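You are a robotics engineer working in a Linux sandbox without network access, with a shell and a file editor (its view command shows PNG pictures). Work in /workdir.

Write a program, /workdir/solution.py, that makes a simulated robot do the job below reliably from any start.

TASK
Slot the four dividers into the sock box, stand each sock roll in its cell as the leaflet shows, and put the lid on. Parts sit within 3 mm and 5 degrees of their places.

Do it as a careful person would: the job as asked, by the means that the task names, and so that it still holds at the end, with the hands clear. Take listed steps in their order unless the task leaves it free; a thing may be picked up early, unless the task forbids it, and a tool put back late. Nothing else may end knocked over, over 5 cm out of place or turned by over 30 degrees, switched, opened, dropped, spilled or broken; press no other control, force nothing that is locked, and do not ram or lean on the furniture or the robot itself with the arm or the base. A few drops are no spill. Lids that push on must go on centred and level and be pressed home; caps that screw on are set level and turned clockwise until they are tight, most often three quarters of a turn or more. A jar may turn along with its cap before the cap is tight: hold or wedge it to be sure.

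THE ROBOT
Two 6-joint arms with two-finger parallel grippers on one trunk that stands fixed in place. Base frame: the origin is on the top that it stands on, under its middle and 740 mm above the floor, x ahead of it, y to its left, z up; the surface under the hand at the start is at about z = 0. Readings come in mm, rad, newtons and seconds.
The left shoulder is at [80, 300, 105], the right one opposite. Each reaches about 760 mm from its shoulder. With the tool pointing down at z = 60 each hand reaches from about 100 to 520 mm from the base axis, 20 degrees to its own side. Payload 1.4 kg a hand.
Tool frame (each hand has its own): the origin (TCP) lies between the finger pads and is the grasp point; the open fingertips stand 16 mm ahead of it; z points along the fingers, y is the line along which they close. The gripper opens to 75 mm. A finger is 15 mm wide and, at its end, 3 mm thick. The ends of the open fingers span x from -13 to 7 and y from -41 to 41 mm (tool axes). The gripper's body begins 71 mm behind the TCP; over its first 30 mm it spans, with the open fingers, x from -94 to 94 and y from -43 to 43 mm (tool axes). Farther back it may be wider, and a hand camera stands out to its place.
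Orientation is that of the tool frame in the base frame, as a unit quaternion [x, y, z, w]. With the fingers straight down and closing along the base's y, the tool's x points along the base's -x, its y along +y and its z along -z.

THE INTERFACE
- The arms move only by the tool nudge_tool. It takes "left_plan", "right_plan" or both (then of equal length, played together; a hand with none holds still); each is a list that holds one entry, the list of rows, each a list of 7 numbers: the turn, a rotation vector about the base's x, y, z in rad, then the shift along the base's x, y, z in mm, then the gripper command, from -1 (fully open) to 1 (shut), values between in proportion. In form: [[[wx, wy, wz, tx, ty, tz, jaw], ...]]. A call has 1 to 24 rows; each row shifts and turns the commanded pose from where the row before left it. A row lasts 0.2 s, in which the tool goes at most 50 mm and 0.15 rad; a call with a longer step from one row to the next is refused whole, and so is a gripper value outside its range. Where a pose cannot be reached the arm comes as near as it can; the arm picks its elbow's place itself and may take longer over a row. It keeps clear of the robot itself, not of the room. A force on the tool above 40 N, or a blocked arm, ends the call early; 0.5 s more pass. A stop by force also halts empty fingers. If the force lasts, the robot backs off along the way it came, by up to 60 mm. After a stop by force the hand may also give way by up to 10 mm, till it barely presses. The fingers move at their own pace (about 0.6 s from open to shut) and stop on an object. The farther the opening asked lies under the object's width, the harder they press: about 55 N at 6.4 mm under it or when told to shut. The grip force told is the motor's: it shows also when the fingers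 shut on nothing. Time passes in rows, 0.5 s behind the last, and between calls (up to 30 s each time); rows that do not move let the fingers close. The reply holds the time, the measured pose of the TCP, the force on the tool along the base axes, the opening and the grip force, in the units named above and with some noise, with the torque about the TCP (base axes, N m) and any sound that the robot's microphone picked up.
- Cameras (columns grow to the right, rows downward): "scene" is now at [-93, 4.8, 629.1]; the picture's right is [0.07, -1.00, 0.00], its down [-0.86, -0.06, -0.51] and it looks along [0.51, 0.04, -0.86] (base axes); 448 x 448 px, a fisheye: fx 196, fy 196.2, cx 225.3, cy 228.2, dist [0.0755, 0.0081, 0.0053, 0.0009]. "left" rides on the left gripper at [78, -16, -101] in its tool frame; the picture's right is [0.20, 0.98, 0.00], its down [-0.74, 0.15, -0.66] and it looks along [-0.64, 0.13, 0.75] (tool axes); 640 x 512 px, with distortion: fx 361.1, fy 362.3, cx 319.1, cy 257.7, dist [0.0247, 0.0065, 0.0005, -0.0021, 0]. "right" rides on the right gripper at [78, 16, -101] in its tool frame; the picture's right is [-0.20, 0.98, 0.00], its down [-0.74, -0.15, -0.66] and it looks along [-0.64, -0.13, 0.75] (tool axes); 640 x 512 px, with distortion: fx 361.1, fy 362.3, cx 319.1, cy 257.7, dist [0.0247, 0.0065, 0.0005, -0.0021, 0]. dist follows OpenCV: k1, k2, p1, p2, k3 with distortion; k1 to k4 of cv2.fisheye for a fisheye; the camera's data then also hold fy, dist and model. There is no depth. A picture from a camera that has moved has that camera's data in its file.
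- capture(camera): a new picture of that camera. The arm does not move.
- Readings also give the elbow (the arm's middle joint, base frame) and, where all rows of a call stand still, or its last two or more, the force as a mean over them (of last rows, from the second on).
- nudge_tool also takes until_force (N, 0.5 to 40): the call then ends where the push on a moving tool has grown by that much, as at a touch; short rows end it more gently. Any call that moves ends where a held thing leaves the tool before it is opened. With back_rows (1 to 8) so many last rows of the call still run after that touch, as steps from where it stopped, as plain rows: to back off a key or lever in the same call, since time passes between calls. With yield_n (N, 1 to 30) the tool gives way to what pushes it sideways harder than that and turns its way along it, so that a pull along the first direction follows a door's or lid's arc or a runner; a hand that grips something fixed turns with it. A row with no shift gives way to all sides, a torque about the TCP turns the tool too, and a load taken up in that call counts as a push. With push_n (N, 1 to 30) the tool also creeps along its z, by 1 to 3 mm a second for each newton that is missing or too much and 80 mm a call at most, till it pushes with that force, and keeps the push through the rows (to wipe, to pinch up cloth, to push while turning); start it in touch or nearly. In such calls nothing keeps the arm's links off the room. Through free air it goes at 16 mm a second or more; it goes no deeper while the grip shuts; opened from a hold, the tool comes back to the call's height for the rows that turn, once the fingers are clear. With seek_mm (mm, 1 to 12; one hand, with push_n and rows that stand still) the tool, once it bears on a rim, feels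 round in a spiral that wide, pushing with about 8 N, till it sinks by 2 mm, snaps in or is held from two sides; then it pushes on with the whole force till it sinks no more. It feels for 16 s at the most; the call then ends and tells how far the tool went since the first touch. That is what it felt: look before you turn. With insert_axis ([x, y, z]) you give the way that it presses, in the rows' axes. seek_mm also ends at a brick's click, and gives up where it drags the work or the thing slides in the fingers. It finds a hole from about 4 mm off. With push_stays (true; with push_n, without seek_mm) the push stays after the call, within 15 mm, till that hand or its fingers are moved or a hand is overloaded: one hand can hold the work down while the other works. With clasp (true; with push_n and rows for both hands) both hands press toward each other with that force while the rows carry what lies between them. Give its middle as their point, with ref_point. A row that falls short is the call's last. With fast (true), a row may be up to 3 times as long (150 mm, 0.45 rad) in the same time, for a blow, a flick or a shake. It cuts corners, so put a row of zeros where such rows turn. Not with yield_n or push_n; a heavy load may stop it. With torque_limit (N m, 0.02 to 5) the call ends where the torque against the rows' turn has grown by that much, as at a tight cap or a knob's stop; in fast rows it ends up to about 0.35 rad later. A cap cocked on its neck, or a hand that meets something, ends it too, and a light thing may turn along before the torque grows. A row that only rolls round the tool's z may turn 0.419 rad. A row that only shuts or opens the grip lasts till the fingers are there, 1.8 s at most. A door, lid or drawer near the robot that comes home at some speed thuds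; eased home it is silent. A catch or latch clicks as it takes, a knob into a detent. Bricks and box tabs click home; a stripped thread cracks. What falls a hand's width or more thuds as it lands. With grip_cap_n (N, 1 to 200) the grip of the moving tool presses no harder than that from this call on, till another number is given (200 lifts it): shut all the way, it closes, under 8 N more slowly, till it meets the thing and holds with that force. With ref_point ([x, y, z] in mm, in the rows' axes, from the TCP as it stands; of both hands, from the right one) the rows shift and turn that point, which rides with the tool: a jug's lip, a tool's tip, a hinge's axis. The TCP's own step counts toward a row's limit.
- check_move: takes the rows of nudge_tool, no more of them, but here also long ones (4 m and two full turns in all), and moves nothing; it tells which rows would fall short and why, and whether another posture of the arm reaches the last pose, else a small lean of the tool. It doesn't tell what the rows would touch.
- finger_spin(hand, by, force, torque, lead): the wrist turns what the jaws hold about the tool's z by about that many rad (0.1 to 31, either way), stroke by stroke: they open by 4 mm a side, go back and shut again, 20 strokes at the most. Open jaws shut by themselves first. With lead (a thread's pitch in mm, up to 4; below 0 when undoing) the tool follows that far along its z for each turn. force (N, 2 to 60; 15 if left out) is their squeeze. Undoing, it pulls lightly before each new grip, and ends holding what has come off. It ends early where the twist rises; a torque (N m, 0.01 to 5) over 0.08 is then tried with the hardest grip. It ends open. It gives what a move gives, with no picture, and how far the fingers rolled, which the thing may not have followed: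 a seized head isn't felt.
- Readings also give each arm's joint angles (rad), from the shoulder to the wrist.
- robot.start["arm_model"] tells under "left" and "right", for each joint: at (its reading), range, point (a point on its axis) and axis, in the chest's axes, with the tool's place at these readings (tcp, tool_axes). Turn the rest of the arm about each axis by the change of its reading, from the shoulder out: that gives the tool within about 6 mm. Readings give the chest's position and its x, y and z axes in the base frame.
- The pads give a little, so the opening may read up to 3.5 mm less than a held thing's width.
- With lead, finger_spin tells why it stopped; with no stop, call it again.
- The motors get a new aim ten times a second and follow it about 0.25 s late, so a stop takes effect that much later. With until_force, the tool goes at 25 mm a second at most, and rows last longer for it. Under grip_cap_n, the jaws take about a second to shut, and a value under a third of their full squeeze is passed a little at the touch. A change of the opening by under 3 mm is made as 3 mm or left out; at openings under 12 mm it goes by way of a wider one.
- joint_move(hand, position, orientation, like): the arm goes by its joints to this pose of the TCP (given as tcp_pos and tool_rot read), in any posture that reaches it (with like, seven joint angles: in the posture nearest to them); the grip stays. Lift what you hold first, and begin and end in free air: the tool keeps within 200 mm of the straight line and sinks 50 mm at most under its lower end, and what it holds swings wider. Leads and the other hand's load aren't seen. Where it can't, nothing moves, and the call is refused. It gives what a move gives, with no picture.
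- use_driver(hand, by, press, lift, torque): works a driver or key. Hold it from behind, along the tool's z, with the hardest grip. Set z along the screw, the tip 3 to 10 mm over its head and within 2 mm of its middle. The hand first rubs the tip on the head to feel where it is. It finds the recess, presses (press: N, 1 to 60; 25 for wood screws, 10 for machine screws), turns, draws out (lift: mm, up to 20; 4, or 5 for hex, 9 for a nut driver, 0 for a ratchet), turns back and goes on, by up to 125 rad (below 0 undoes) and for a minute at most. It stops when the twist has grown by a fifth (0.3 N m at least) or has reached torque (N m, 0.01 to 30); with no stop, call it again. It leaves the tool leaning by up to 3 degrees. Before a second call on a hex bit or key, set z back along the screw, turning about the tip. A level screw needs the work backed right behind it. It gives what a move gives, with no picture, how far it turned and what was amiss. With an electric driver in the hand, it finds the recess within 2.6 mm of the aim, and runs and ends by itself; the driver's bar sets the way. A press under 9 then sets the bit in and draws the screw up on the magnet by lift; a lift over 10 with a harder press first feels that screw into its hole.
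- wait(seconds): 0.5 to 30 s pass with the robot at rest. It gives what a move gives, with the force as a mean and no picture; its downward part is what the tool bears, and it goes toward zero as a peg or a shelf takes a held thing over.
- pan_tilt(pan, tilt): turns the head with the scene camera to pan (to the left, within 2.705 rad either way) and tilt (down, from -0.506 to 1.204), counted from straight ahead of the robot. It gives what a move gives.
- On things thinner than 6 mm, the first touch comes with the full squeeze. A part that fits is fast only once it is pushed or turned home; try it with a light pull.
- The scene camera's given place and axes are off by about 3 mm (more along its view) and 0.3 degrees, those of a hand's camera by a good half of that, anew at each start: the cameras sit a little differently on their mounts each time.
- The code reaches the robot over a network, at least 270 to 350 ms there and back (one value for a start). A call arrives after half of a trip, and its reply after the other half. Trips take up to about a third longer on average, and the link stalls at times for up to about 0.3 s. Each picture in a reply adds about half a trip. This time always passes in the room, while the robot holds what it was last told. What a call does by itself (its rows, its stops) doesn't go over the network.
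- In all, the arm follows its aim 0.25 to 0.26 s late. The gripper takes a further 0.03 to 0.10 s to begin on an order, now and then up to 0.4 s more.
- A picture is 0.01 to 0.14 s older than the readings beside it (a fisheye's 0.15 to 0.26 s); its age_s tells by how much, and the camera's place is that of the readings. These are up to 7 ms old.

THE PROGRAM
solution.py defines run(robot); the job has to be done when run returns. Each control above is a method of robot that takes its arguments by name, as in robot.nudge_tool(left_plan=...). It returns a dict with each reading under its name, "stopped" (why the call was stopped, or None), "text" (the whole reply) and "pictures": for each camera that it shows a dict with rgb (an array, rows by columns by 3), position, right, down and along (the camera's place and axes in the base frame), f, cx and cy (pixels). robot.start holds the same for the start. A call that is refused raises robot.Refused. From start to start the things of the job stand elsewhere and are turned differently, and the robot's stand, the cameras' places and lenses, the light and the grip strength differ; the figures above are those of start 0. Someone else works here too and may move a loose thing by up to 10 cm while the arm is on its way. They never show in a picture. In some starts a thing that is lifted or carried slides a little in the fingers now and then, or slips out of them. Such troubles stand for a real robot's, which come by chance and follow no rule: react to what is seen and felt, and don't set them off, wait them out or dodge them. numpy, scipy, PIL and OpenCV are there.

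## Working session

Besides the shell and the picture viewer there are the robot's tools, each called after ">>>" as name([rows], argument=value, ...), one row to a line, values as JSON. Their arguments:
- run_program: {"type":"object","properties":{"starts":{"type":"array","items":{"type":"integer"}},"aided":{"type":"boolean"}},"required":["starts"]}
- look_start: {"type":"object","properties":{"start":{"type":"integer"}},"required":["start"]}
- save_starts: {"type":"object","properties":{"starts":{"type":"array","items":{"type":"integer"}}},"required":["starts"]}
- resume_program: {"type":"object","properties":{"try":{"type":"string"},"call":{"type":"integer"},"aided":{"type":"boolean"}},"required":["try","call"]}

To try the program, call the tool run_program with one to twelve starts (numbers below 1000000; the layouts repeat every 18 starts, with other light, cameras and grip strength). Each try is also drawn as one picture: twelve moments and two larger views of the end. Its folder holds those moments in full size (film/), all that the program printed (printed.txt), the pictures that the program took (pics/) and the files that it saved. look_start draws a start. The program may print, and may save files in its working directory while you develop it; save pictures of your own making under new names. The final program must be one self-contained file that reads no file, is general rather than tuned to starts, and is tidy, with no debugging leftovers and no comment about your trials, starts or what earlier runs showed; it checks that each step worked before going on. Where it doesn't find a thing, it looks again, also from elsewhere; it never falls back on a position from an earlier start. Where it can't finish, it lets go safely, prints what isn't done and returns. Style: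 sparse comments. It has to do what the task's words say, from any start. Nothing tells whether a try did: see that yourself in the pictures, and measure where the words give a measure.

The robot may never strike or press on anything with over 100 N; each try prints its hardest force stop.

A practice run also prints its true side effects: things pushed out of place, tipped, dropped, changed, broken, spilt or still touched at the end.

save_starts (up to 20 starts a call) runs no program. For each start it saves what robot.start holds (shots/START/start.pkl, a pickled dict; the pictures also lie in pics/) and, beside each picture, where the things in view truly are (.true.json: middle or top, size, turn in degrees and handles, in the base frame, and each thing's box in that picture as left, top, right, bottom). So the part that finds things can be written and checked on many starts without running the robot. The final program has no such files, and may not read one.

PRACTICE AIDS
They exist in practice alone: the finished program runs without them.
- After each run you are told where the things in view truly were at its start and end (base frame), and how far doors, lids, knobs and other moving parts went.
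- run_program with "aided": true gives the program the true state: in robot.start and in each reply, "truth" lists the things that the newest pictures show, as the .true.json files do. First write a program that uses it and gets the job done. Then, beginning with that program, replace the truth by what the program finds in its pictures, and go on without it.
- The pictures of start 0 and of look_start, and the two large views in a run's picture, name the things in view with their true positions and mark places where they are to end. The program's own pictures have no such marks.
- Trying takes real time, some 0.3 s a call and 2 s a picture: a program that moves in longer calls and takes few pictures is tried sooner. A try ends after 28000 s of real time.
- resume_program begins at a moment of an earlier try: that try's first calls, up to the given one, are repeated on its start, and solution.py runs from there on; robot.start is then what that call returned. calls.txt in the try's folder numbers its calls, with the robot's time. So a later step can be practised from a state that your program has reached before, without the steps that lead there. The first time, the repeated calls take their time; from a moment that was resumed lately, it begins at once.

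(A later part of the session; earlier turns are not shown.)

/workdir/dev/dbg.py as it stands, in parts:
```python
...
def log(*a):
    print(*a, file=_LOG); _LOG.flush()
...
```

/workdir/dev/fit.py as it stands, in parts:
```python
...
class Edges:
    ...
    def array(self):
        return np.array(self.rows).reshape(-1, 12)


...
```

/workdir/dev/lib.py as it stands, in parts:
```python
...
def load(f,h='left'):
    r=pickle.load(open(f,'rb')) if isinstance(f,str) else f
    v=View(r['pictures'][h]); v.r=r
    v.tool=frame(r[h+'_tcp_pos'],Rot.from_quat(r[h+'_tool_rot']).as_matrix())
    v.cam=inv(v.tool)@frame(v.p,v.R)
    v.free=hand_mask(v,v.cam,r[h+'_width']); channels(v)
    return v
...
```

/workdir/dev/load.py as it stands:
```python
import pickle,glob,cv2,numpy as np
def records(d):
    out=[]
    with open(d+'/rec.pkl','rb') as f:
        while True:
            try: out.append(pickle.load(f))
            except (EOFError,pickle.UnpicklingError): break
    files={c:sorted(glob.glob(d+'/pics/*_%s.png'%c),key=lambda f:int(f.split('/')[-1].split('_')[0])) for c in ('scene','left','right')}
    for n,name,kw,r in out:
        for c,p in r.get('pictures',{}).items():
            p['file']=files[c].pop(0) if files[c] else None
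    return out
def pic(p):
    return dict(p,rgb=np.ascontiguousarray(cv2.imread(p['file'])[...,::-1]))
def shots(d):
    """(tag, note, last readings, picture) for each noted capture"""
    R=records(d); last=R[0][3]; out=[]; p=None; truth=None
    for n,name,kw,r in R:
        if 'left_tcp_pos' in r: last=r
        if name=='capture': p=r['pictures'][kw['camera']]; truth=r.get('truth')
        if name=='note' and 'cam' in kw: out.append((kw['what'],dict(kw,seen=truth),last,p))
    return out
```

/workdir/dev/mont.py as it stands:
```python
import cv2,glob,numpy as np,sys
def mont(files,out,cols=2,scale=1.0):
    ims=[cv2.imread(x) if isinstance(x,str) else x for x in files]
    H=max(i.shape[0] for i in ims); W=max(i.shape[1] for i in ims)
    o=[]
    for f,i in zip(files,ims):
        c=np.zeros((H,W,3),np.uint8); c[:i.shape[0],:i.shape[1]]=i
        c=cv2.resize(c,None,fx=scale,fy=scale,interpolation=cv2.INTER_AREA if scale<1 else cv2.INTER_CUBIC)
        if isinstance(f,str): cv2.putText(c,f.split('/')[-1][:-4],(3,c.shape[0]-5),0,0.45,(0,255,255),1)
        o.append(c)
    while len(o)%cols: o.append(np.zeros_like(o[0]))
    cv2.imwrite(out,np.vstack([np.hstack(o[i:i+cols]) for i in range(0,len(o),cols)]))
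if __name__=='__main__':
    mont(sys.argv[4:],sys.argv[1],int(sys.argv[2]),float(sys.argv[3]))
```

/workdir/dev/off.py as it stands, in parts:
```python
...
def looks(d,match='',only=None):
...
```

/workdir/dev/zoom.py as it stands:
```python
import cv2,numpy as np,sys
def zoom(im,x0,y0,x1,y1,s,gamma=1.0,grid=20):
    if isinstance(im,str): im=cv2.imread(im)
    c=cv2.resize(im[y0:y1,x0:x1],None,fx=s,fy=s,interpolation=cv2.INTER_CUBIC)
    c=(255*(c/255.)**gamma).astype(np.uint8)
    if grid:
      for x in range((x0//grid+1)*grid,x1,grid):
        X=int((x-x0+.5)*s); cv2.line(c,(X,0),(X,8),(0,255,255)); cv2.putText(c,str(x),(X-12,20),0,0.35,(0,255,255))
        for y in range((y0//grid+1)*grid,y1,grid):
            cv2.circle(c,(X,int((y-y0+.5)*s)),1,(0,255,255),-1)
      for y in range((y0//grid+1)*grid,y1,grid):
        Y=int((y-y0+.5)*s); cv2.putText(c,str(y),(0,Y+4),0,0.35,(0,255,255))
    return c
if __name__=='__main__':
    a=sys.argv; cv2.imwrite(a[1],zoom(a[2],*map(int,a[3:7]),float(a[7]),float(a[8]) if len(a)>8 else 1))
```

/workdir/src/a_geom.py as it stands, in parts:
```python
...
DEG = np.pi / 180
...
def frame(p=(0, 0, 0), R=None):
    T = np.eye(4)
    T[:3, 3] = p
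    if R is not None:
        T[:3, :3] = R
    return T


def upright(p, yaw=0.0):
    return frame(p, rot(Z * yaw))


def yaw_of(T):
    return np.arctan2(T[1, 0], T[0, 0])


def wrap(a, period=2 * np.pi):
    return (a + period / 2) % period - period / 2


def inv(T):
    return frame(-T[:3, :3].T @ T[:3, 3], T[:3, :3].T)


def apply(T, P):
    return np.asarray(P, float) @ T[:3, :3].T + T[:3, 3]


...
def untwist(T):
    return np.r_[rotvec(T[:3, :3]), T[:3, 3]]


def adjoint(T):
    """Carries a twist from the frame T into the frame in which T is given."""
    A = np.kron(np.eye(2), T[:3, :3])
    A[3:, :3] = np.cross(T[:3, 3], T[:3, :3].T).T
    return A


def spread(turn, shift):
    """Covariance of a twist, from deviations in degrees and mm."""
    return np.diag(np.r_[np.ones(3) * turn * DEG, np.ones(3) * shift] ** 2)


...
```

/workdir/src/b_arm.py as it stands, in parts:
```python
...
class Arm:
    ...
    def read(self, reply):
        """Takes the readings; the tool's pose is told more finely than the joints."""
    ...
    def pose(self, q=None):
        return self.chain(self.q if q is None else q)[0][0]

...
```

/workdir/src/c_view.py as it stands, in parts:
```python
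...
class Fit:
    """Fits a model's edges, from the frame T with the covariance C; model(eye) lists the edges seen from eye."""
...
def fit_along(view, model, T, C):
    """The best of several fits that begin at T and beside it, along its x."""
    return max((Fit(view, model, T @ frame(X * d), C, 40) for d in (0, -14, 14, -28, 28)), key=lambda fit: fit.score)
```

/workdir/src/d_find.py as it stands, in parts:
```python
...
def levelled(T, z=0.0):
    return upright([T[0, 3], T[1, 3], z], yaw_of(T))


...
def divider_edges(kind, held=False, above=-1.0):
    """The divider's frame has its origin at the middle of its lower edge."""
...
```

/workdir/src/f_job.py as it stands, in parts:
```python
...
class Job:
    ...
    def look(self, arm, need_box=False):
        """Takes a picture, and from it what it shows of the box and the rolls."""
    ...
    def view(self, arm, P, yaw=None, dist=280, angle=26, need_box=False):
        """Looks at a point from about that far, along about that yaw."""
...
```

```bash
cd /workdir && cat dev/env.py | head -30; grep -n "SEARCH" runs/051_start165/log.txt runs/051_start161/log.txt | cut -c1-200; sed -n '/TRACE 176/,/TROUBLE 314/p' runs/051_start165/log.txt | grep -v "glide.*take_lying" | cut -c1-170 | head -60
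```

```text
import sys,glob,pickle,json,time
sys.path.insert(0,'/workdir/dev')
for _f in sorted(glob.glob('/workdir/src/[a-y]_*.py')): exec(compile(open(_f).read(),_f,'exec'))
from load import *
from mont import mont
from zoom import zoom
np.set_printoptions(precision=2,suppress=True,linewidth=190)
runs/051_start165/log.txt:182:SEARCH hand_over:1526 right [-2.2  0.2  1.3  1.   1.6 -0. ] [ 0.7 -0.1  2.7 -1.1  1.  -0.3] vias 2 cpu 0.3
runs/051_start165/log.txt:192:SEARCH hand_over:1524 left [ 0.2 -0.   1.6  1.3  1.5  1.4] [-2.2  0.2  1.3  0.9  1.6  0. ] vias 2 cpu 0.1
runs/051_start165/log.txt:193:SEARCH hand_over:1524 right [ 0.8 -0.   2.6 -1.1  1.2 -0.3] [ 0.6 -0.2  2.   0.2  0.7 -1.2] vias None cpu 1.4
runs/051_start165/log.txt:195:SEARCH  right [ 0.8 -0.1  2.5 -0.9  1.2 -0.3] [-2.2  0.2  1.3  0.9  1.6 -0. ] vias 3 cpu 2.5
runs/051_start161/log.txt:117:SEARCH hand_over:1524 left [-1.1  0.5  1.1  1.3  1.6  0.4] [-0.4 -0.5  2.8 -0.5  0.8  1.3] vias 2 cpu 0.1
runs/051_start161/log.txt:127:SEARCH hand_over:1524 right [ 0.6  0.3  2.5 -1.2  1.   1.8] [ 0.5 -0.2  2.1  0.2  0.7 -1.4] vias None cpu 1.2
TRACE 176 short divider from [326.9 313.9   0. ] 34 to [336.1 407.2  16.7] yaw 43.5 tilt 54.8 true [([331.0, 404.0, 15.0], -136.0, 55), ([228.0, 490.0, 32.0], -90.0, 0)] 
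     choose left short divider [329.5 137.7   6. ] cost 36 [-74.8   0.   38.6] (yaw -0 lean 10) (yaw -0 lean 10) t 0.1
180 right calibrate:1245                 box ok hits 304 share 0.95 strain  1.9 moved [-0.2 -1.2  1.4] tcp [212.5  24.3 227.7] w 74.9 rolls 2
182 right calibrate:1245                 box ok hits 300 share 0.91 strain  1.7 moved [ 1.3 -1.9  0.9] tcp [328.4 -15.4 164.4] w 74.9 rolls 2
184 right calibrate:1245                 box ok hits 244 share 0.94 strain  3.7 moved [ 1.7 -0.1 -2.9] tcp [224.2 118.5 153.7] w 74.9 rolls 3
189 left  take_lying:1495                box ok hits 114 share 1.00 strain  3.4 moved [ 1.   0.5 -0.1] tcp [263.7 313.9 185. ] w 74.9 rolls 4
     fit take_lying:1496: hits 154 share 0.78 strain 0.1 d [ 0.4  0.  -0.1  0.3  0.4 -0.5] sd [0.7 0.2 0.3 0.9 0.9 0.6]
     settle take_lying:1509 calls 0 from [-0.1 -0.1 -0.1 -0.5 -0.6 -0.4] to [-0.1 -0.1 -0.1 -0.5 -0.6 -0.4] F [-5.  -1.5 -0.6]
     settle take_lying:1509 calls 5 from [ 0.1 -0.   0.   0.  -1.   0.3] to [ 0.2  0.  -0.1  1.6  0.3  0. ] F [-0.1  0.3  1.3]
     sink take_lying:1510 left -11.9 F [-3.3 -1.4  5.5]
SEARCH hand_over:1526 right [-2.2  0.2  1.3  1.   1.6 -0. ] [ 0.7 -0.1  2.7 -1.1  1.  -0.3] vias 2 cpu 0.3
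221 right hand_over:1527                 box -- hits  24 share 0.14 strain  5.8 moved [-0.6  0.4  0.8] tcp [312.3  12.  133.8] w 49.9 rolls 4
     fit hand_over:1529: hits 134 share 0.76 strain 7.7 d [-0.4  1.2 -0.2  8.3 -2.7  9.9] sd [0.1 0.2 0.1 0.9 0.1 0.5]
     fit hand_over:1529: hits 54 share 0.31 strain 5.5 d [-0.5 -0.8 -1.9 -2.8 -5.5 -7. ] sd [0.3 0.7 0.1 3.8 0.2 2.1]
     fit hand_over:1529: hits 141 share 0.80 strain 4.6 d [-0.9  2.1 -0.4  3.  -3.4  5.8] sd [0.1 0.1 0.  0.8 0.1 0.5]
     fit hand_over:1529: hits 47 share 0.27 strain 7.0 d [-0.3  1.2 -2.1 -5.9 -4.6 -7.4] sd [0.3 0.6 0.1 4.1 0.2 1.8]
     fit hand_over:1529: hits 125 share 0.71 strain 2.9 d [-0.6 -0.4 -0.   3.4 -3.3  6.6] sd [0.1 0.2 0.1 0.9 0.1 0.7]
     glide 222 hand_over:1531 z 164.6 left [ 0.2  0.   0.1  1.1  1.1 -0.6] F [-3.4 -4.1 -0.6]
     settle hand_over:1532 calls 5 from [ 0.2  0.   0.1  1.1  1.1 -0.6] to [ 0.1  0.3  0.1  1.  -0.7 -0.7] F [-3.3 -2.5 -0.4]
     glide 232 hand_over:1536 z 205.3 left [-0.3 -0.1 -0.   0.4  0.2  0.1] F [ 0.4 -2.  -3.1]
SEARCH hand_over:1524 left [ 0.2 -0.   1.6  1.3  1.5  1.4] [-2.2  0.2  1.3  0.9  1.6  0. ] vias 2 cpu 0.1
SEARCH hand_over:1524 right [ 0.8 -0.   2.6 -1.1  1.2 -0.3] [ 0.6 -0.2  2.   0.2  0.7 -1.2] vias None cpu 1.4
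TROUBLE 234 Trouble('no free way for the right arm') attempt:1769/assemble:1735/stand_up:1549/hand_over:1524/travel:1121/travel:449/search:475
SEARCH  right [ 0.8 -0.1  2.5 -0.9  1.2 -0.3] [-2.2  0.2  1.3  0.9  1.6 -0. ] vias 3 cpu 2.5
246 left  hand_over:1527                 box ok hits 130 share 0.98 strain  4.7 moved [-1.9  0.2 -2.7] tcp [343.9 213.1 195.6] w 50.2 rolls 5
     fit hand_over:1529: hits 220 share 0.90 strain 6.2 d [ 0.1 -3.   0.8 -6.8 -0.9 -1.7] sd [0.1 0.8 0.1 1.9 0.2 2. ]
     fit hand_over:1529: hits 215 share 0.88 strain 4.4 d [ 0.1 -2.3  0.8 -5.9 -1.1 -2.5] sd [0.1 1.  0.1 1.5 0.2 2.5]
     fit hand_over:1529: hits 208 share 0.85 strain 3.0 d [-0.  -0.9  1.  -5.4 -0.4 -5.1] sd [0.1 0.8 0.1 2.4 0.2 2. ]
     fit hand_over:1529: hits 219 share 0.89 strain 11.8 d [ 0.  -4.6  0.6  6.6 -1.  -3.8] sd [0.1 0.3 0.  0.7 0.1 1.9]
     fit hand_over:1529: hits 191 share 0.79 strain 1.4 d [ 0.1 -1.4  0.9 -1.4 -0.5  0.8] sd [0.2 1.1 0.1 2.6 0.2 2.7]
     glide 247 hand_over:1531 z 171.3 left [-0.4 -0.5  0.  -1.7  2.3  0.6] F [0.4 1.9 2. ]
     settle hand_over:1532 calls 5 from [-0.4 -0.5  0.  -1.7  2.3  0.6] to [ 0.3  0.1  0.1  0.8 -1.7 -0.6] F [-2.9  0.1 -1.4]
     glide 257 hand_over:1536 z 243.4 left [-0.2 -0.2  0.5  1.1  1.4 -1.3] F [-0.6  1.8 -3.6]
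261 left  slot:1462                      box ok hits 153 share 0.99 strain  5.0 moved [-0.6 -0.   0.1] tcp [137.2  77.  131.2] w 2.9 rolls 5
     fit slot:1462: hits 16 share 0.47 strain 2.6 d [-0.   0.3  0.1 -2.9 -1.7 -1.5] sd [0.3 1.6 0.2 1.4 0.4 3.1]
     fit slot:1462: hits 7 share 0.19 strain 6.6 d [-0.1 -0.3  0.1  4.  -7.4  0.2] sd [0.6 3.9 0.4 3.6 0.7 6.9]
     fit slot:1462: hits 46 share 0.90 strain 9.1 d [ 0.6 -9.2 -0.   3.6 -1.3  4.2] sd [0.3 0.4 0.2 0.6 0.4 3.4]
     fit slot:1462: hits 12 share 0.50 strain 9.9 d [-0.1 -1.3  0.2  8.6 -8.2  3. ] sd [0.5 3.7 0.4 3.2 0.8 6.3]
     fit slot:1462: hits 47 share 0.92 strain 12.2 d [ 0.7 -9.3 -0.  17.2 -1.4  5.4] sd [0.3 0.4 0.2 0.6 0.4 3.5]
     fit slot:1462: hits 9 share 0.50 strain 6.6 d [-0.1 -0.4  0.1  2.4 -7.5  0. ] sd [0.6 3.8 0.5 3.4 0.8 6.4]
263 left  slot:1465                      box ok hits 173 share 0.84 strain  6.0 moved [ 0.3 -0.1  0.5] tcp [275.  152.6 137.7] w 2.9 rolls 5
     fit slot:1465: hits 48 share 0.94 strain 0.0 d [-0.   0.  -0.   0.  -0.  -0.2] sd [0.1 0.3 0.2 0.3 0.3 2. ]
     glide 264 slot:1470 z 132.5 left [ 0.1 -0.1 -0.2  0.8 -0.  -0.5] F [-0.7  0.1  2. ]
     glide 265 slot:1470 z 127.5 left [-0.2  0.1  0.1  0.6 -0.4  0.1] F [ 3.3 -2.9  1.6]
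     glide 266 slot:1470 z 122.5 left [ 0.1  0.   0.3  0.5 -1.  -0.9] F [ 1.4 -0.3  2.4]
     glide 267 slot:1470 z 117.5 left [-0.1 -0.2  0.1  0.2 -0.5  0.4] F [ 2.6 -1.9  1.9]
     sink slot:1470 left 75.4 F [ 2.6 -1.9  1.9]
     glide 268 slot:1472 z 112.5 left [ 0.  -0.2  0.  -0.8 -0.3  1. ] F [ 3.9 -1.5  2. ]
     glide 269 slot:1473 z 112.5 left [-0.1 -0.4 -0.6 -1.5  0.8  0.4] F [-3.   1.2 -2.7]
     glide 270 slot:1476 z 85.5 left [ 0.2 -0.6  0.1 -1.9 -0.4  2.2] F [-0.9 -1.1  4.9]
271 left  slot:1477                      box ok hits 125 share 0.76 strain  4.7 moved [-0.2 -0.6 -0.1] tcp [270.5 137.7  87.6] w 2.9 rolls 5
     glide 272 slot:1478 z 82.5 left [-0.2 -0.6  0.  -2.   0.1  1.1] F [-0.3 -0.7  3.3]
     glide 273 slot:1478 z 80.0 left [-0.1 -0.8  0.  -2.   0.3  1. ] F [-2.2  0.   4.1]
     glide 274 slot:1478 z 77.5 left [-0.1 -0.7  0.2 -2.   0.1  0.3] F [ 3.9 -2.5  1.4]
     glide 275 slot:1478 z 75.5 left [-0.2 -0.6  0.  -2.2  0.4  1.8] F [ 2.8 -2.4  1.2]
     sink slot:1478 left 3.8 F [ 2.8 -2.4  1.2]
     glide 276 slot:1479 z 73.5 left [-0.2 -0.5  0.1 -2.   0.1  0.5] F [ 0.4 -1.7  3.2]
     glide 277 slot:1479 z 71.5 left [-0.3 -0.5  0.1 -2.1 -0.1 -0.3] F [-1.3 -0.4  2.5]
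     glide 278 slot:1479 z 69.5 left [-0.  -0.8  0.  -1.5  0.2  0.3] F [-7.6  2.  -1.1]
     glide 279 slot:1479 z 66.5 left [-0.4 -0.5  0.1 -1.8 -0.1  0.2] F [ 2.3 -4.5  1.8]
```

```bash
cd /workdir && cat > dev/t124.py <<'E'
exec(open('/workdir/dev/off.py').read())
out=[]
for d in sorted(glob.glob('runs/04[3-9]_start*')+glob.glob('runs/05*_start*'))[int(sys.argv[1])::2]:
    if not os.path.exists(d+'/log.txt'): continue
    R=list(records(d)); lines=None
    tags=sorted(set(l.split()[2] for l in open(d+'/log.txt') if len(l.split())>3 and l.split()[1]=='left' and l.split()[2].startswith('slot:')))
    if not tags: continue
    for n,tag,job,arm in looks(d,tags[0]):
        if not job.truth or not arm.held: continue
        part=arm.held
        tb=[t for k,name,kw,rr in R if k<=n for t in rr.get('truth') or [] if t['name']=='sock box']
        if not tb: continue
        tb=tb[-1]
        dy=wrap(yaw_of(job.box)/DEG-tb['yaw'],90)*DEG
        c2=levelled(job.box,0)@inv(upright([*tb['centre'][:2],0],yaw_of(job.box)-dy))
        try: view=job.look(arm)
        except Exception as e: continue
        A=adjoint(frame(inv(arm.hold)[:3,3])); view.free=view.bare; T=arm.pose()@arm.hold
        C=A@spread([0.3, 2, 0.25], [3, 1.5, 2.5])@A.T; model=divider_edges(part.name,True)
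        cand=[apply(c2,np.array(t['centre'])) for t in job.truth if part.name+' divider' in t['name']]
        if not cand: continue
        t=min(cand,key=lambda p:np.linalg.norm(p-apply(T,Z*24)))
        a=Fit(view,model,T,C,30)
        if a.share<=0.5: a=fit_along(view,model,T,4*C)
        b=fit_along(view,model,T,C); c=fit_along(view,model,T,4*C)
        e=[(t-apply(F,Z*24))@F[:3,:3] for F in (T,a.T,b.T,c.T)]
        if np.abs(e[0]).max()>50: continue
        out.append((d,n,part.name,e,[f.share for f in (a,b,c)],[f.score for f in (a,b,c)],[untwist(inv(a.T)@f.T) for f in (b,c)]))
pickle.dump(out,open('/tmp/t124_%s.pkl'%sys.argv[1],'wb'))
E
(timeout 550 python3 dev/t124.py 0 & timeout 550 python3 dev/t124.py 1; wait) 2>&1 | tail -5
cat > dev/t125.py <<'E'
import pickle,numpy as np
np.set_printoptions(precision=1,suppress=True,linewidth=190)
o=sum([pickle.load(open('/tmp/t124_%d.pkl'%k,'rb')) for k in (0,1)],[]); print(len(o))
E=np.array([x[3] for x in o]); print('rms',np.sqrt((E**2).mean(0)))
for d,n,name,e,sh,sc,dd in o:
    if np.abs(dd[0][3:]).max()>2 or np.abs(e[1]).max()>5.5: print(d[5:],n,name,*e,np.array(sh)*100,sc)
E
python3 dev/t125.py
```

```text
176
rms [[9.2 1.1 9.9]
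 [4.  1.1 8.8]
 [4.4 1.1 9.2]
 [3.  1.  8.6]]
044_start141 110 long [25.5 -0.3 -2.1] [ 0.4 -0.7  0.9] [ 1.7 -0.1 -3.3] [ 0.4 -0.7  0.9] [96.6 89.7 96.6] [np.int64(27), np.int64(23), np.int64(27)]
044_start141 163 long [24.8 -0.6 27.4] [-6.1 -0.2 24.4] [-6.4 -0.  25.4] [-6.1 -0.2 24.4] [45.8 50.  45.8] [np.int64(-2), np.int64(0), np.int64(-2)]
044_start141 202 long [23.7 -0.3 26.9] [-7.2  0.1 23.8] [-7.6  0.3 25.2] [-7.2  0.1 23.8] [50.  41.7 50. ] [np.int64(0), np.int64(-4), np.int64(0)]
044_start141 241 long [24.5 -0.7 27.6] [-6.4 -0.5 23.9] [-7.  -0.2 25.6] [-6.4 -0.5 23.9] [45.8 33.3 45.8] [np.int64(-2), np.int64(-8), np.int64(-2)]
044_start141 280 long [24.1 -0.4 28.3] [-7.  -0.1 25.4] [-7.3  0.1 26.4] [-7.  -0.1 25.4] [48.  37.5 48. ] [np.int64(-1), np.int64(-6), np.int64(-1)]
044_start141 319 long [24.3 -0.5 27.4] [-6.6 -0.2 23.7] [-7.2  0.1 25.3] [-6.6 -0.2 23.7] [37.5 41.7 37.5] [np.int64(-6), np.int64(-4), np.int64(-6)]
044_start141 366 long [24.8 -0.2 24.2] [-6.4 -0.2 22.9] [-5.8  0.2 22.8] [-6.4 -0.2 22.9] [51.9 44.  51.9] [np.int64(1), np.int64(-3), np.int64(1)]
044_start141 406 long [24.2 -0.2 27.6] [-6.6  0.1 24.3] [-7.   0.3 25.7] [-6.6  0.1 24.3] [54.2 58.3 54.2] [np.int64(2), np.int64(4), np.int64(2)]
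044_start141 446 long [24.2 -0.8 27.5] [-7.4 -0.5 25.4] [-7.2 -0.3 25.5] [-7.4 -0.5 25.4] [54.2 50.  54.2] [np.int64(2), np.int64(0), np.int64(2)]
044_start141 488 long [24.4 -0.6 27.8] [-6.3 -0.6 23.6] [-6.9 -0.2 25.7] [-6.3 -0.6 23.6] [56. 50. 56.] [np.int64(3), np.int64(0), np.int64(3)]
044_start141 527 long [24.   0.  28.6] [-7.3  0.4 25.8] [-7.5  0.5 26.4] [-7.3  0.4 25.8] [50.  45.8 50. ] [np.int64(0), np.int64(-2), np.int64(0)]
044_start141 568 long [24.4 -0.4 24.5] [-5.9 -0.3 22.3] [-6.  -0.1 22.9] [-5.9 -0.3 22.3] [46.2 52.  46.2] [np.int64(-2), np.int64(1), np.int64(-2)]
044_start141 607 long [24.1 -0.5 27.4] [-7.1 -0.3 24.7] [-7.2  0.  25.4] [-7.1 -0.3 24.7] [52.2 45.8 52.2] [np.int64(1), np.int64(-2), np.int64(1)]
044_start141 654 long [24.1 -0.1 28. ] [-6.4  0.1 23.4] [-7.3  0.4 26. ] [-6.4  0.1 23.4] [52.  41.7 52. ] [np.int64(1), np.int64(-4), np.int64(1)]
044_start141 693 long [24.1 -0.4 28.2] [-6.6 -0.2 24.1] [-7.3  0.1 26.1] [-6.6 -0.2 24.1] [50.  45.8 50. ] [np.int64(0), np.int64(-2), np.int64(0)]
044_start141 732 long [23.8 -0.1 27.9] [-7.2  0.1 24.3] [-7.8  0.4 26.1] [-7.2  0.1 24.3] [41.7 43.5 41.7] [np.int64(-4), np.int64(-3), np.int64(-4)]
044_start141 771 long [24.8 -0.  21.4] [-1.7 -0.7  5.2] [-5.2  0.3 20.2] [-1.7 -0.7  5.2] [93.9 61.5 93.9] [np.int64(29), np.int64(6), np.int64(29)]
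044_start141 810 long [23.8 -0.2 28.5] [-8.   0.5 27.2] [-7.7  0.4 26.6] [-8.   0.5 27.2] [45.8 45.8 45.8] [np.int64(-2), np.int64(-2), np.int64(-2)]
044_start141 851 long [23.8  0.1 28. ] [-7.2  0.5 24.9] [-7.6  0.7 26. ] [-7.2  0.5 24.9] [48. 50. 48.] [np.int64(-1), np.int64(0), np.int64(-1)]
044_start141 890 long [24.4 -0.1 28.5] [-6.8  0.2 25.2] [-7.1  0.4 26.4] [-6.8  0.2 25.2] [45.8 50.  45.8] [np.int64(-2), np.int64(0), np.int64(-2)]
044_start141 1058 short [ 1.9  0.2 -2. ] [ 2.5  0.3 -2.9] [ 3.9  0.6 -7. ] [ 3.7  0.5 -6.5] [ 93.3 100.  100. ] [np.int64(26), np.int64(30), np.int64(30)]
044_start143 139 short [-0.  -0.7 -9.3] [ 2.   0.  -6.2] [  4.8   0.7 -10.1] [ 1.3  0.1 -0.8] [ 87.1  93.5 100. ] [np.int64(23), np.int64(27), np.int64(32)]
044_start143 182 short [ -2.3  -0.6 -22.1] [  5.3   0.3 -13.1] [  5.3   0.3 -13.1] [  4.8   0.5 -11.5] [83.8 83.8 91.9] [np.int64(25), np.int64(25), np.int64(31)]
044_start143 195 short [ 8.1  0.6 -0.9] [ 4.5  0.7 -3.4] [-7.4  0.7 -1.8] [ 3.2  0.6 -9.7] [57.6 65.2 97.2] [np.int64(5), np.int64(7), np.int64(34)]
044_start143 199 short [ 3.6  1.1 -8.6] [  3.1   1.1 -11.2] [  3.1   1.1 -11.3] [  3.    1.2 -11.2] [97.2 97.2 97.2] [np.int64(34), np.int64(34), np.int64(34)]
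044_start143 211 short [ 4.1 -0.  -2.8] [ 0.7 -0.2 -9.8] [ 0.7 -0.2 -9.8] [ 0.6 -0.2 -9.3] [97.3 97.3 97.3] [np.int64(35), np.int64(35), np.int64(35)]
044_start143 247 short [ 1.6 -0.1 -9. ] [ 1.5 -0.1 -9.4] [ 1.5 -0.1 -9.4] [  1.9   0.1 -11.4] [ 97.3  97.3 100. ] [np.int64(35), np.int64(35), np.int64(37)]
044_start143 283 short [ 2.5  0.2 -8.9] [ 2.2  0.2 -9.8] [ 2.2  0.2 -9.8] [  2.2   0.3 -10.1] [ 97.3  97.3 100. ] [np.int64(35), np.int64(35), np.int64(37)]
050_start164 279 short [ 1.9  0.2 -4.2] [ 2.5  1.  -5.7] [ 2.5  1.  -5.7] [ 2.6  1.  -5.9] [ 93.3  93.3 100. ] [np.int64(26), np.int64(26), np.int64(30)]
051_start160 160 long [-11.9   0.1   0.1] [-8.   0.9 -0. ] [-0.7  0.9 -0.7] [-0.8  0.8  0.1] [ 81.4 100.  100. ] [np.int64(37), np.int64(55), np.int64(55)]
051_start160 172 long [-9.2  1.1 -4.1] [-11.    1.4  -2.9] [ 5.9  1.4 -2.4] [-1.5  1.   1.4] [ 81.5  86.8 100. ] [np.int64(34), np.int64(39), np.int64(55)]
051_start160 184 long [-11.2   1.6  -6.4] [-13.3   1.8  -6.3] [-2.2  1.8 -5.1] [-1.4  1.2  0.5] [77.6 87.  98.1] [np.int64(27), np.int64(40), np.int64(52)]
051_start160 196 long [-14.2   1.4  -7.2] [-14.8   1.4  -6.9] [-3.3  1.4 -6.6] [-2.2  0.7 -0.2] [ 77.6  84.9 100. ] [np.int64(27), np.int64(37), np.int64(54)]
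051_start160 208 long [-14.6   1.3  -6.6] [-14.7   1.2  -5.9] [-2.8  1.3 -5.7] [-1.9  0.7  0.3] [ 81.2  90.6 100. ] [np.int64(30), np.int64(43), np.int64(53)]
051_start160 220 long [-14.4   1.6  -6.8] [-14.5   1.6  -5.8] [-1.9  1.6 -4.9] [-1.4  1.   0.4] [ 78.3  88.7 100. ] [np.int64(26), np.int64(41), np.int64(52)]
051_start160 232 long [-14.6   1.5  -8.5] [-14.    1.6  -6.6] [-1.3  1.4 -4.2] [-0.8  0.9 -0.3] [81.8 98.1 94.3] [np.int64(28), np.int64(50), np.int64(47)]
051_start165 261 short [-12.1  -0.3 -10.5] [  0.    1.2 -15.8] [-40.1  -0.3 -10.5] [  0.    1.2 -15.8] [92.2  0.  92.2] [np.int64(43), 0, np.int64(43)]
051_start165 293 short [  0.8   2.2 -14.3] [ -0.2   2.  -15. ] [ -0.2   2.  -15. ] [ -0.3   1.9 -14.6] [96.1 96.1 96.1] [np.int64(47), np.int64(47), np.int64(47)]
051_start165 305 short [ 3.2  2.2 -4.8] [-2.5  2.2 -6.1] [-2.5  2.2 -6.2] [-2.1  1.8 -9.4] [66.  68.1 77.1] [np.int64(15), np.int64(17), np.int64(26)]
044_start142 41 long [ 0.   1.5 -0.7] [-0.5  1.5  1.8] [-1.2  1.7 -0.3] [-0.9  1.3  3.2] [90.7 96.2 83.6] [np.int64(44), np.int64(49), np.int64(37)]
046_start139 143 long [-15.   -0.5   2.3] [-10.1  -0.7   3.2] [13.3 -0.7  3. ] [13.3 -0.6  2.9] [ 73.3 100.  100. ] [np.int64(28), np.int64(52), np.int64(52)]
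046_start139 155 long [-11.   -0.2  -3.2] [-3.9  0.  -1. ] [ 4.1  0.1 -1.1] [-0.8 -0.   1. ] [ 85.5  94.  100. ] [np.int64(39), np.int64(44), np.int64(52)]
049_start148 83 long [ 0.7  0.4 -5.3] [-0.6  0.1 -1.6] [-0.2 -0.1  0.4] [-0.3 -0.4  1.5] [96.3 83.6 89.1] [np.int64(50), np.int64(37), np.int64(43)]
049_start148 174 short [ 0.8 -0.2 -2.8] [ 1.8 -0.2 -2.1] [ 3.3  0.1 -6.2] [ 0.4 -0.9  1.5] [93.3 96.7 96.8] [np.int64(26), np.int64(28), np.int64(29)]
049_start151 173 short [ 0.8  1.2 -9.4] [ 2.5  1.5 -7.4] [ 2.5  1.5 -7.4] [ 3.9  1.7 -6. ] [ 96.8  96.8 100. ] [np.int64(29), np.int64(29), np.int64(30)]
050_start168 229 short [ 7.  -0.  -5.1] [ 3.7  0.6 -8.9] [ 3.7  0.6 -8.8] [ 3.5  0.4 -8.3] [ 96.6 100.  100. ] [np.int64(27), np.int64(29), np.int64(29)]
050_start168 256 short [ 4.1  0.9 -5.5] [ 3.   0.8 -7.4] [ 3.   0.8 -7.4] [ 1.6  0.4 -3.3] [ 96.6 100.  100. ] [np.int64(27), np.int64(29), np.int64(29)]
050_start168 298 short [-3.9  1.2  1.5] [-0.7  0.5  0.9] [ 0.3  0.8 -2.4] [-0.7  0.5  0.9] [ 90.9  93.9 100. ] [np.int64(27), np.int64(29), np.int64(33)]
051_start163 276 long [ 15.1   8.3 -23.4] [ 17.9  10.8 -21.8] [ 17.8  10.8 -22. ] [ 16.9  10.3 -12.2] [67.2 62.3 90.8] [np.int64(21), np.int64(15), np.int64(53)]
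051_start163 451 short [ 1.   0.6 -7.1] [ 2.2  0.9 -6.4] [ 3.3  1.2 -9.8] [ 3.1  1.1 -9.3] [87.5 90.3 90.3] [np.int64(24), np.int64(25), np.int64(25)]
051_start163 477 short [ 3.   1.1 -4.1] [ 2.1  1.1 -5.8] [ 1.1  0.8 -2.4] [ 2.1  1.  -5.6] [93.5 96.9 93.5] [np.int64(27), np.int64(30), np.int64(27)]
051_start163 554 short [-4.3  0.8  9.1] [-1.9  0.2  9.3] [ 0.5  0.3 -2.1] [ 0.6  0.3 -2.6] [54.5 94.3 94.3] [np.int64(3), np.int64(31), np.int64(31)]
```

```bash
cd /workdir && cat > dev/t126.py <<'E'
import pickle,numpy as np
np.set_printoptions(precision=1,suppress=True,linewidth=190)
o=sum([pickle.load(open('/tmp/t124_%d.pkl'%k,'rb')) for k in (0,1)],[]); o=[x for x in o if '044_start141' not in x[0]]
for thr in (0.5,0.8,0.85,0.9,0.95,1.01):
  for bonus in (0,3,6):
    E=np.array([e[3] if sh[0]<thr and sc[2]>sc[0]+bonus else e[1] for d,n,name,e,sh,sc,dd in o])
    N=np.array([np.abs(x[3][0]).max()<4 for x in o])
    print(thr,bonus,'all',np.sqrt((E**2).mean(0)),'easy',N.sum(),np.sqrt((E[N]**2).mean(0)),np.abs(E[N]).max(0), 'shares of easy',np.percentile([x[4][0]*100 for x,k in zip(o,N) if k],[0,5,25,50]))
E
python3 dev/t126.py
```

```text
0.5 0 all [3.5 1.1 4.3] easy 107 [1.1 0.6 2. ] [2.2 2.  4.5] shares of easy [81.  87.8 93.8 96.6]
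0.5 3 all [3.5 1.1 4.3] easy 107 [1.1 0.6 2. ] [2.2 2.  4.5] shares of easy [81.  87.8 93.8 96.6]
0.5 6 all [3.5 1.1 4.3] easy 107 [1.1 0.6 2. ] [2.2 2.  4.5] shares of easy [81.  87.8 93.8 96.6]
0.8 0 all [3.  1.1 4. ] easy 107 [1.1 0.6 2. ] [2.2 2.  4.5] shares of easy [81.  87.8 93.8 96.6]
0.8 3 all [3.  1.1 4. ] easy 107 [1.1 0.6 2. ] [2.2 2.  4.5] shares of easy [81.  87.8 93.8 96.6]
0.8 6 all [3.  1.1 4. ] easy 107 [1.1 0.6 2. ] [2.2 2.  4.5] shares of easy [81.  87.8 93.8 96.6]
0.85 0 all [2.2 1.1 3.9] easy 107 [1.1 0.6 2. ] [2.2 2.  4.5] shares of easy [81.  87.8 93.8 96.6]
0.85 3 all [2.2 1.1 3.9] easy 107 [1.1 0.6 2. ] [2.2 2.  4.5] shares of easy [81.  87.8 93.8 96.6]
0.85 6 all [2.2 1.1 3.9] easy 107 [1.1 0.6 2. ] [2.2 2.  4.5] shares of easy [81.  87.8 93.8 96.6]
0.9 0 all [2.2 1.1 3.9] easy 107 [1.1 0.6 2.1] [2.2 2.  4.5] shares of easy [81.  87.8 93.8 96.6]
0.9 3 all [2.2 1.1 3.8] easy 107 [1.1 0.6 2. ] [2.2 2.  4.5] shares of easy [81.  87.8 93.8 96.6]
0.9 6 all [2.2 1.1 3.8] easy 107 [1.1 0.6 2. ] [2.2 2.  4.5] shares of easy [81.  87.8 93.8 96.6]
0.95 0 all [2.2 1.1 3.8] easy 107 [1.  0.6 2. ] [2.2 2.  4.5] shares of easy [81.  87.8 93.8 96.6]
0.95 3 all [2.2 1.1 3.8] easy 107 [1.1 0.6 2.1] [2.2 2.  4.5] shares of easy [81.  87.8 93.8 96.6]
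0.95 6 all [2.2 1.1 3.8] easy 107 [1.1 0.6 2. ] [2.2 2.  4.5] shares of easy [81.  87.8 93.8 96.6]
1.01 0 all [2.1 1.1 3.8] easy 107 [0.9 0.5 1.9] [2.2 2.  4.5] shares of easy [81.  87.8 93.8 96.6]
1.01 3 all [2.2 1.1 3.8] easy 107 [1.1 0.6 2.1] [2.2 2.  4.5] shares of easy [81.  87.8 93.8 96.6]
1.01 6 all [2.2 1.1 3.8] easy 107 [1.1 0.6 2. ] [2.2 2.  4.5] shares of easy [81.  87.8 93.8 96.6]
```

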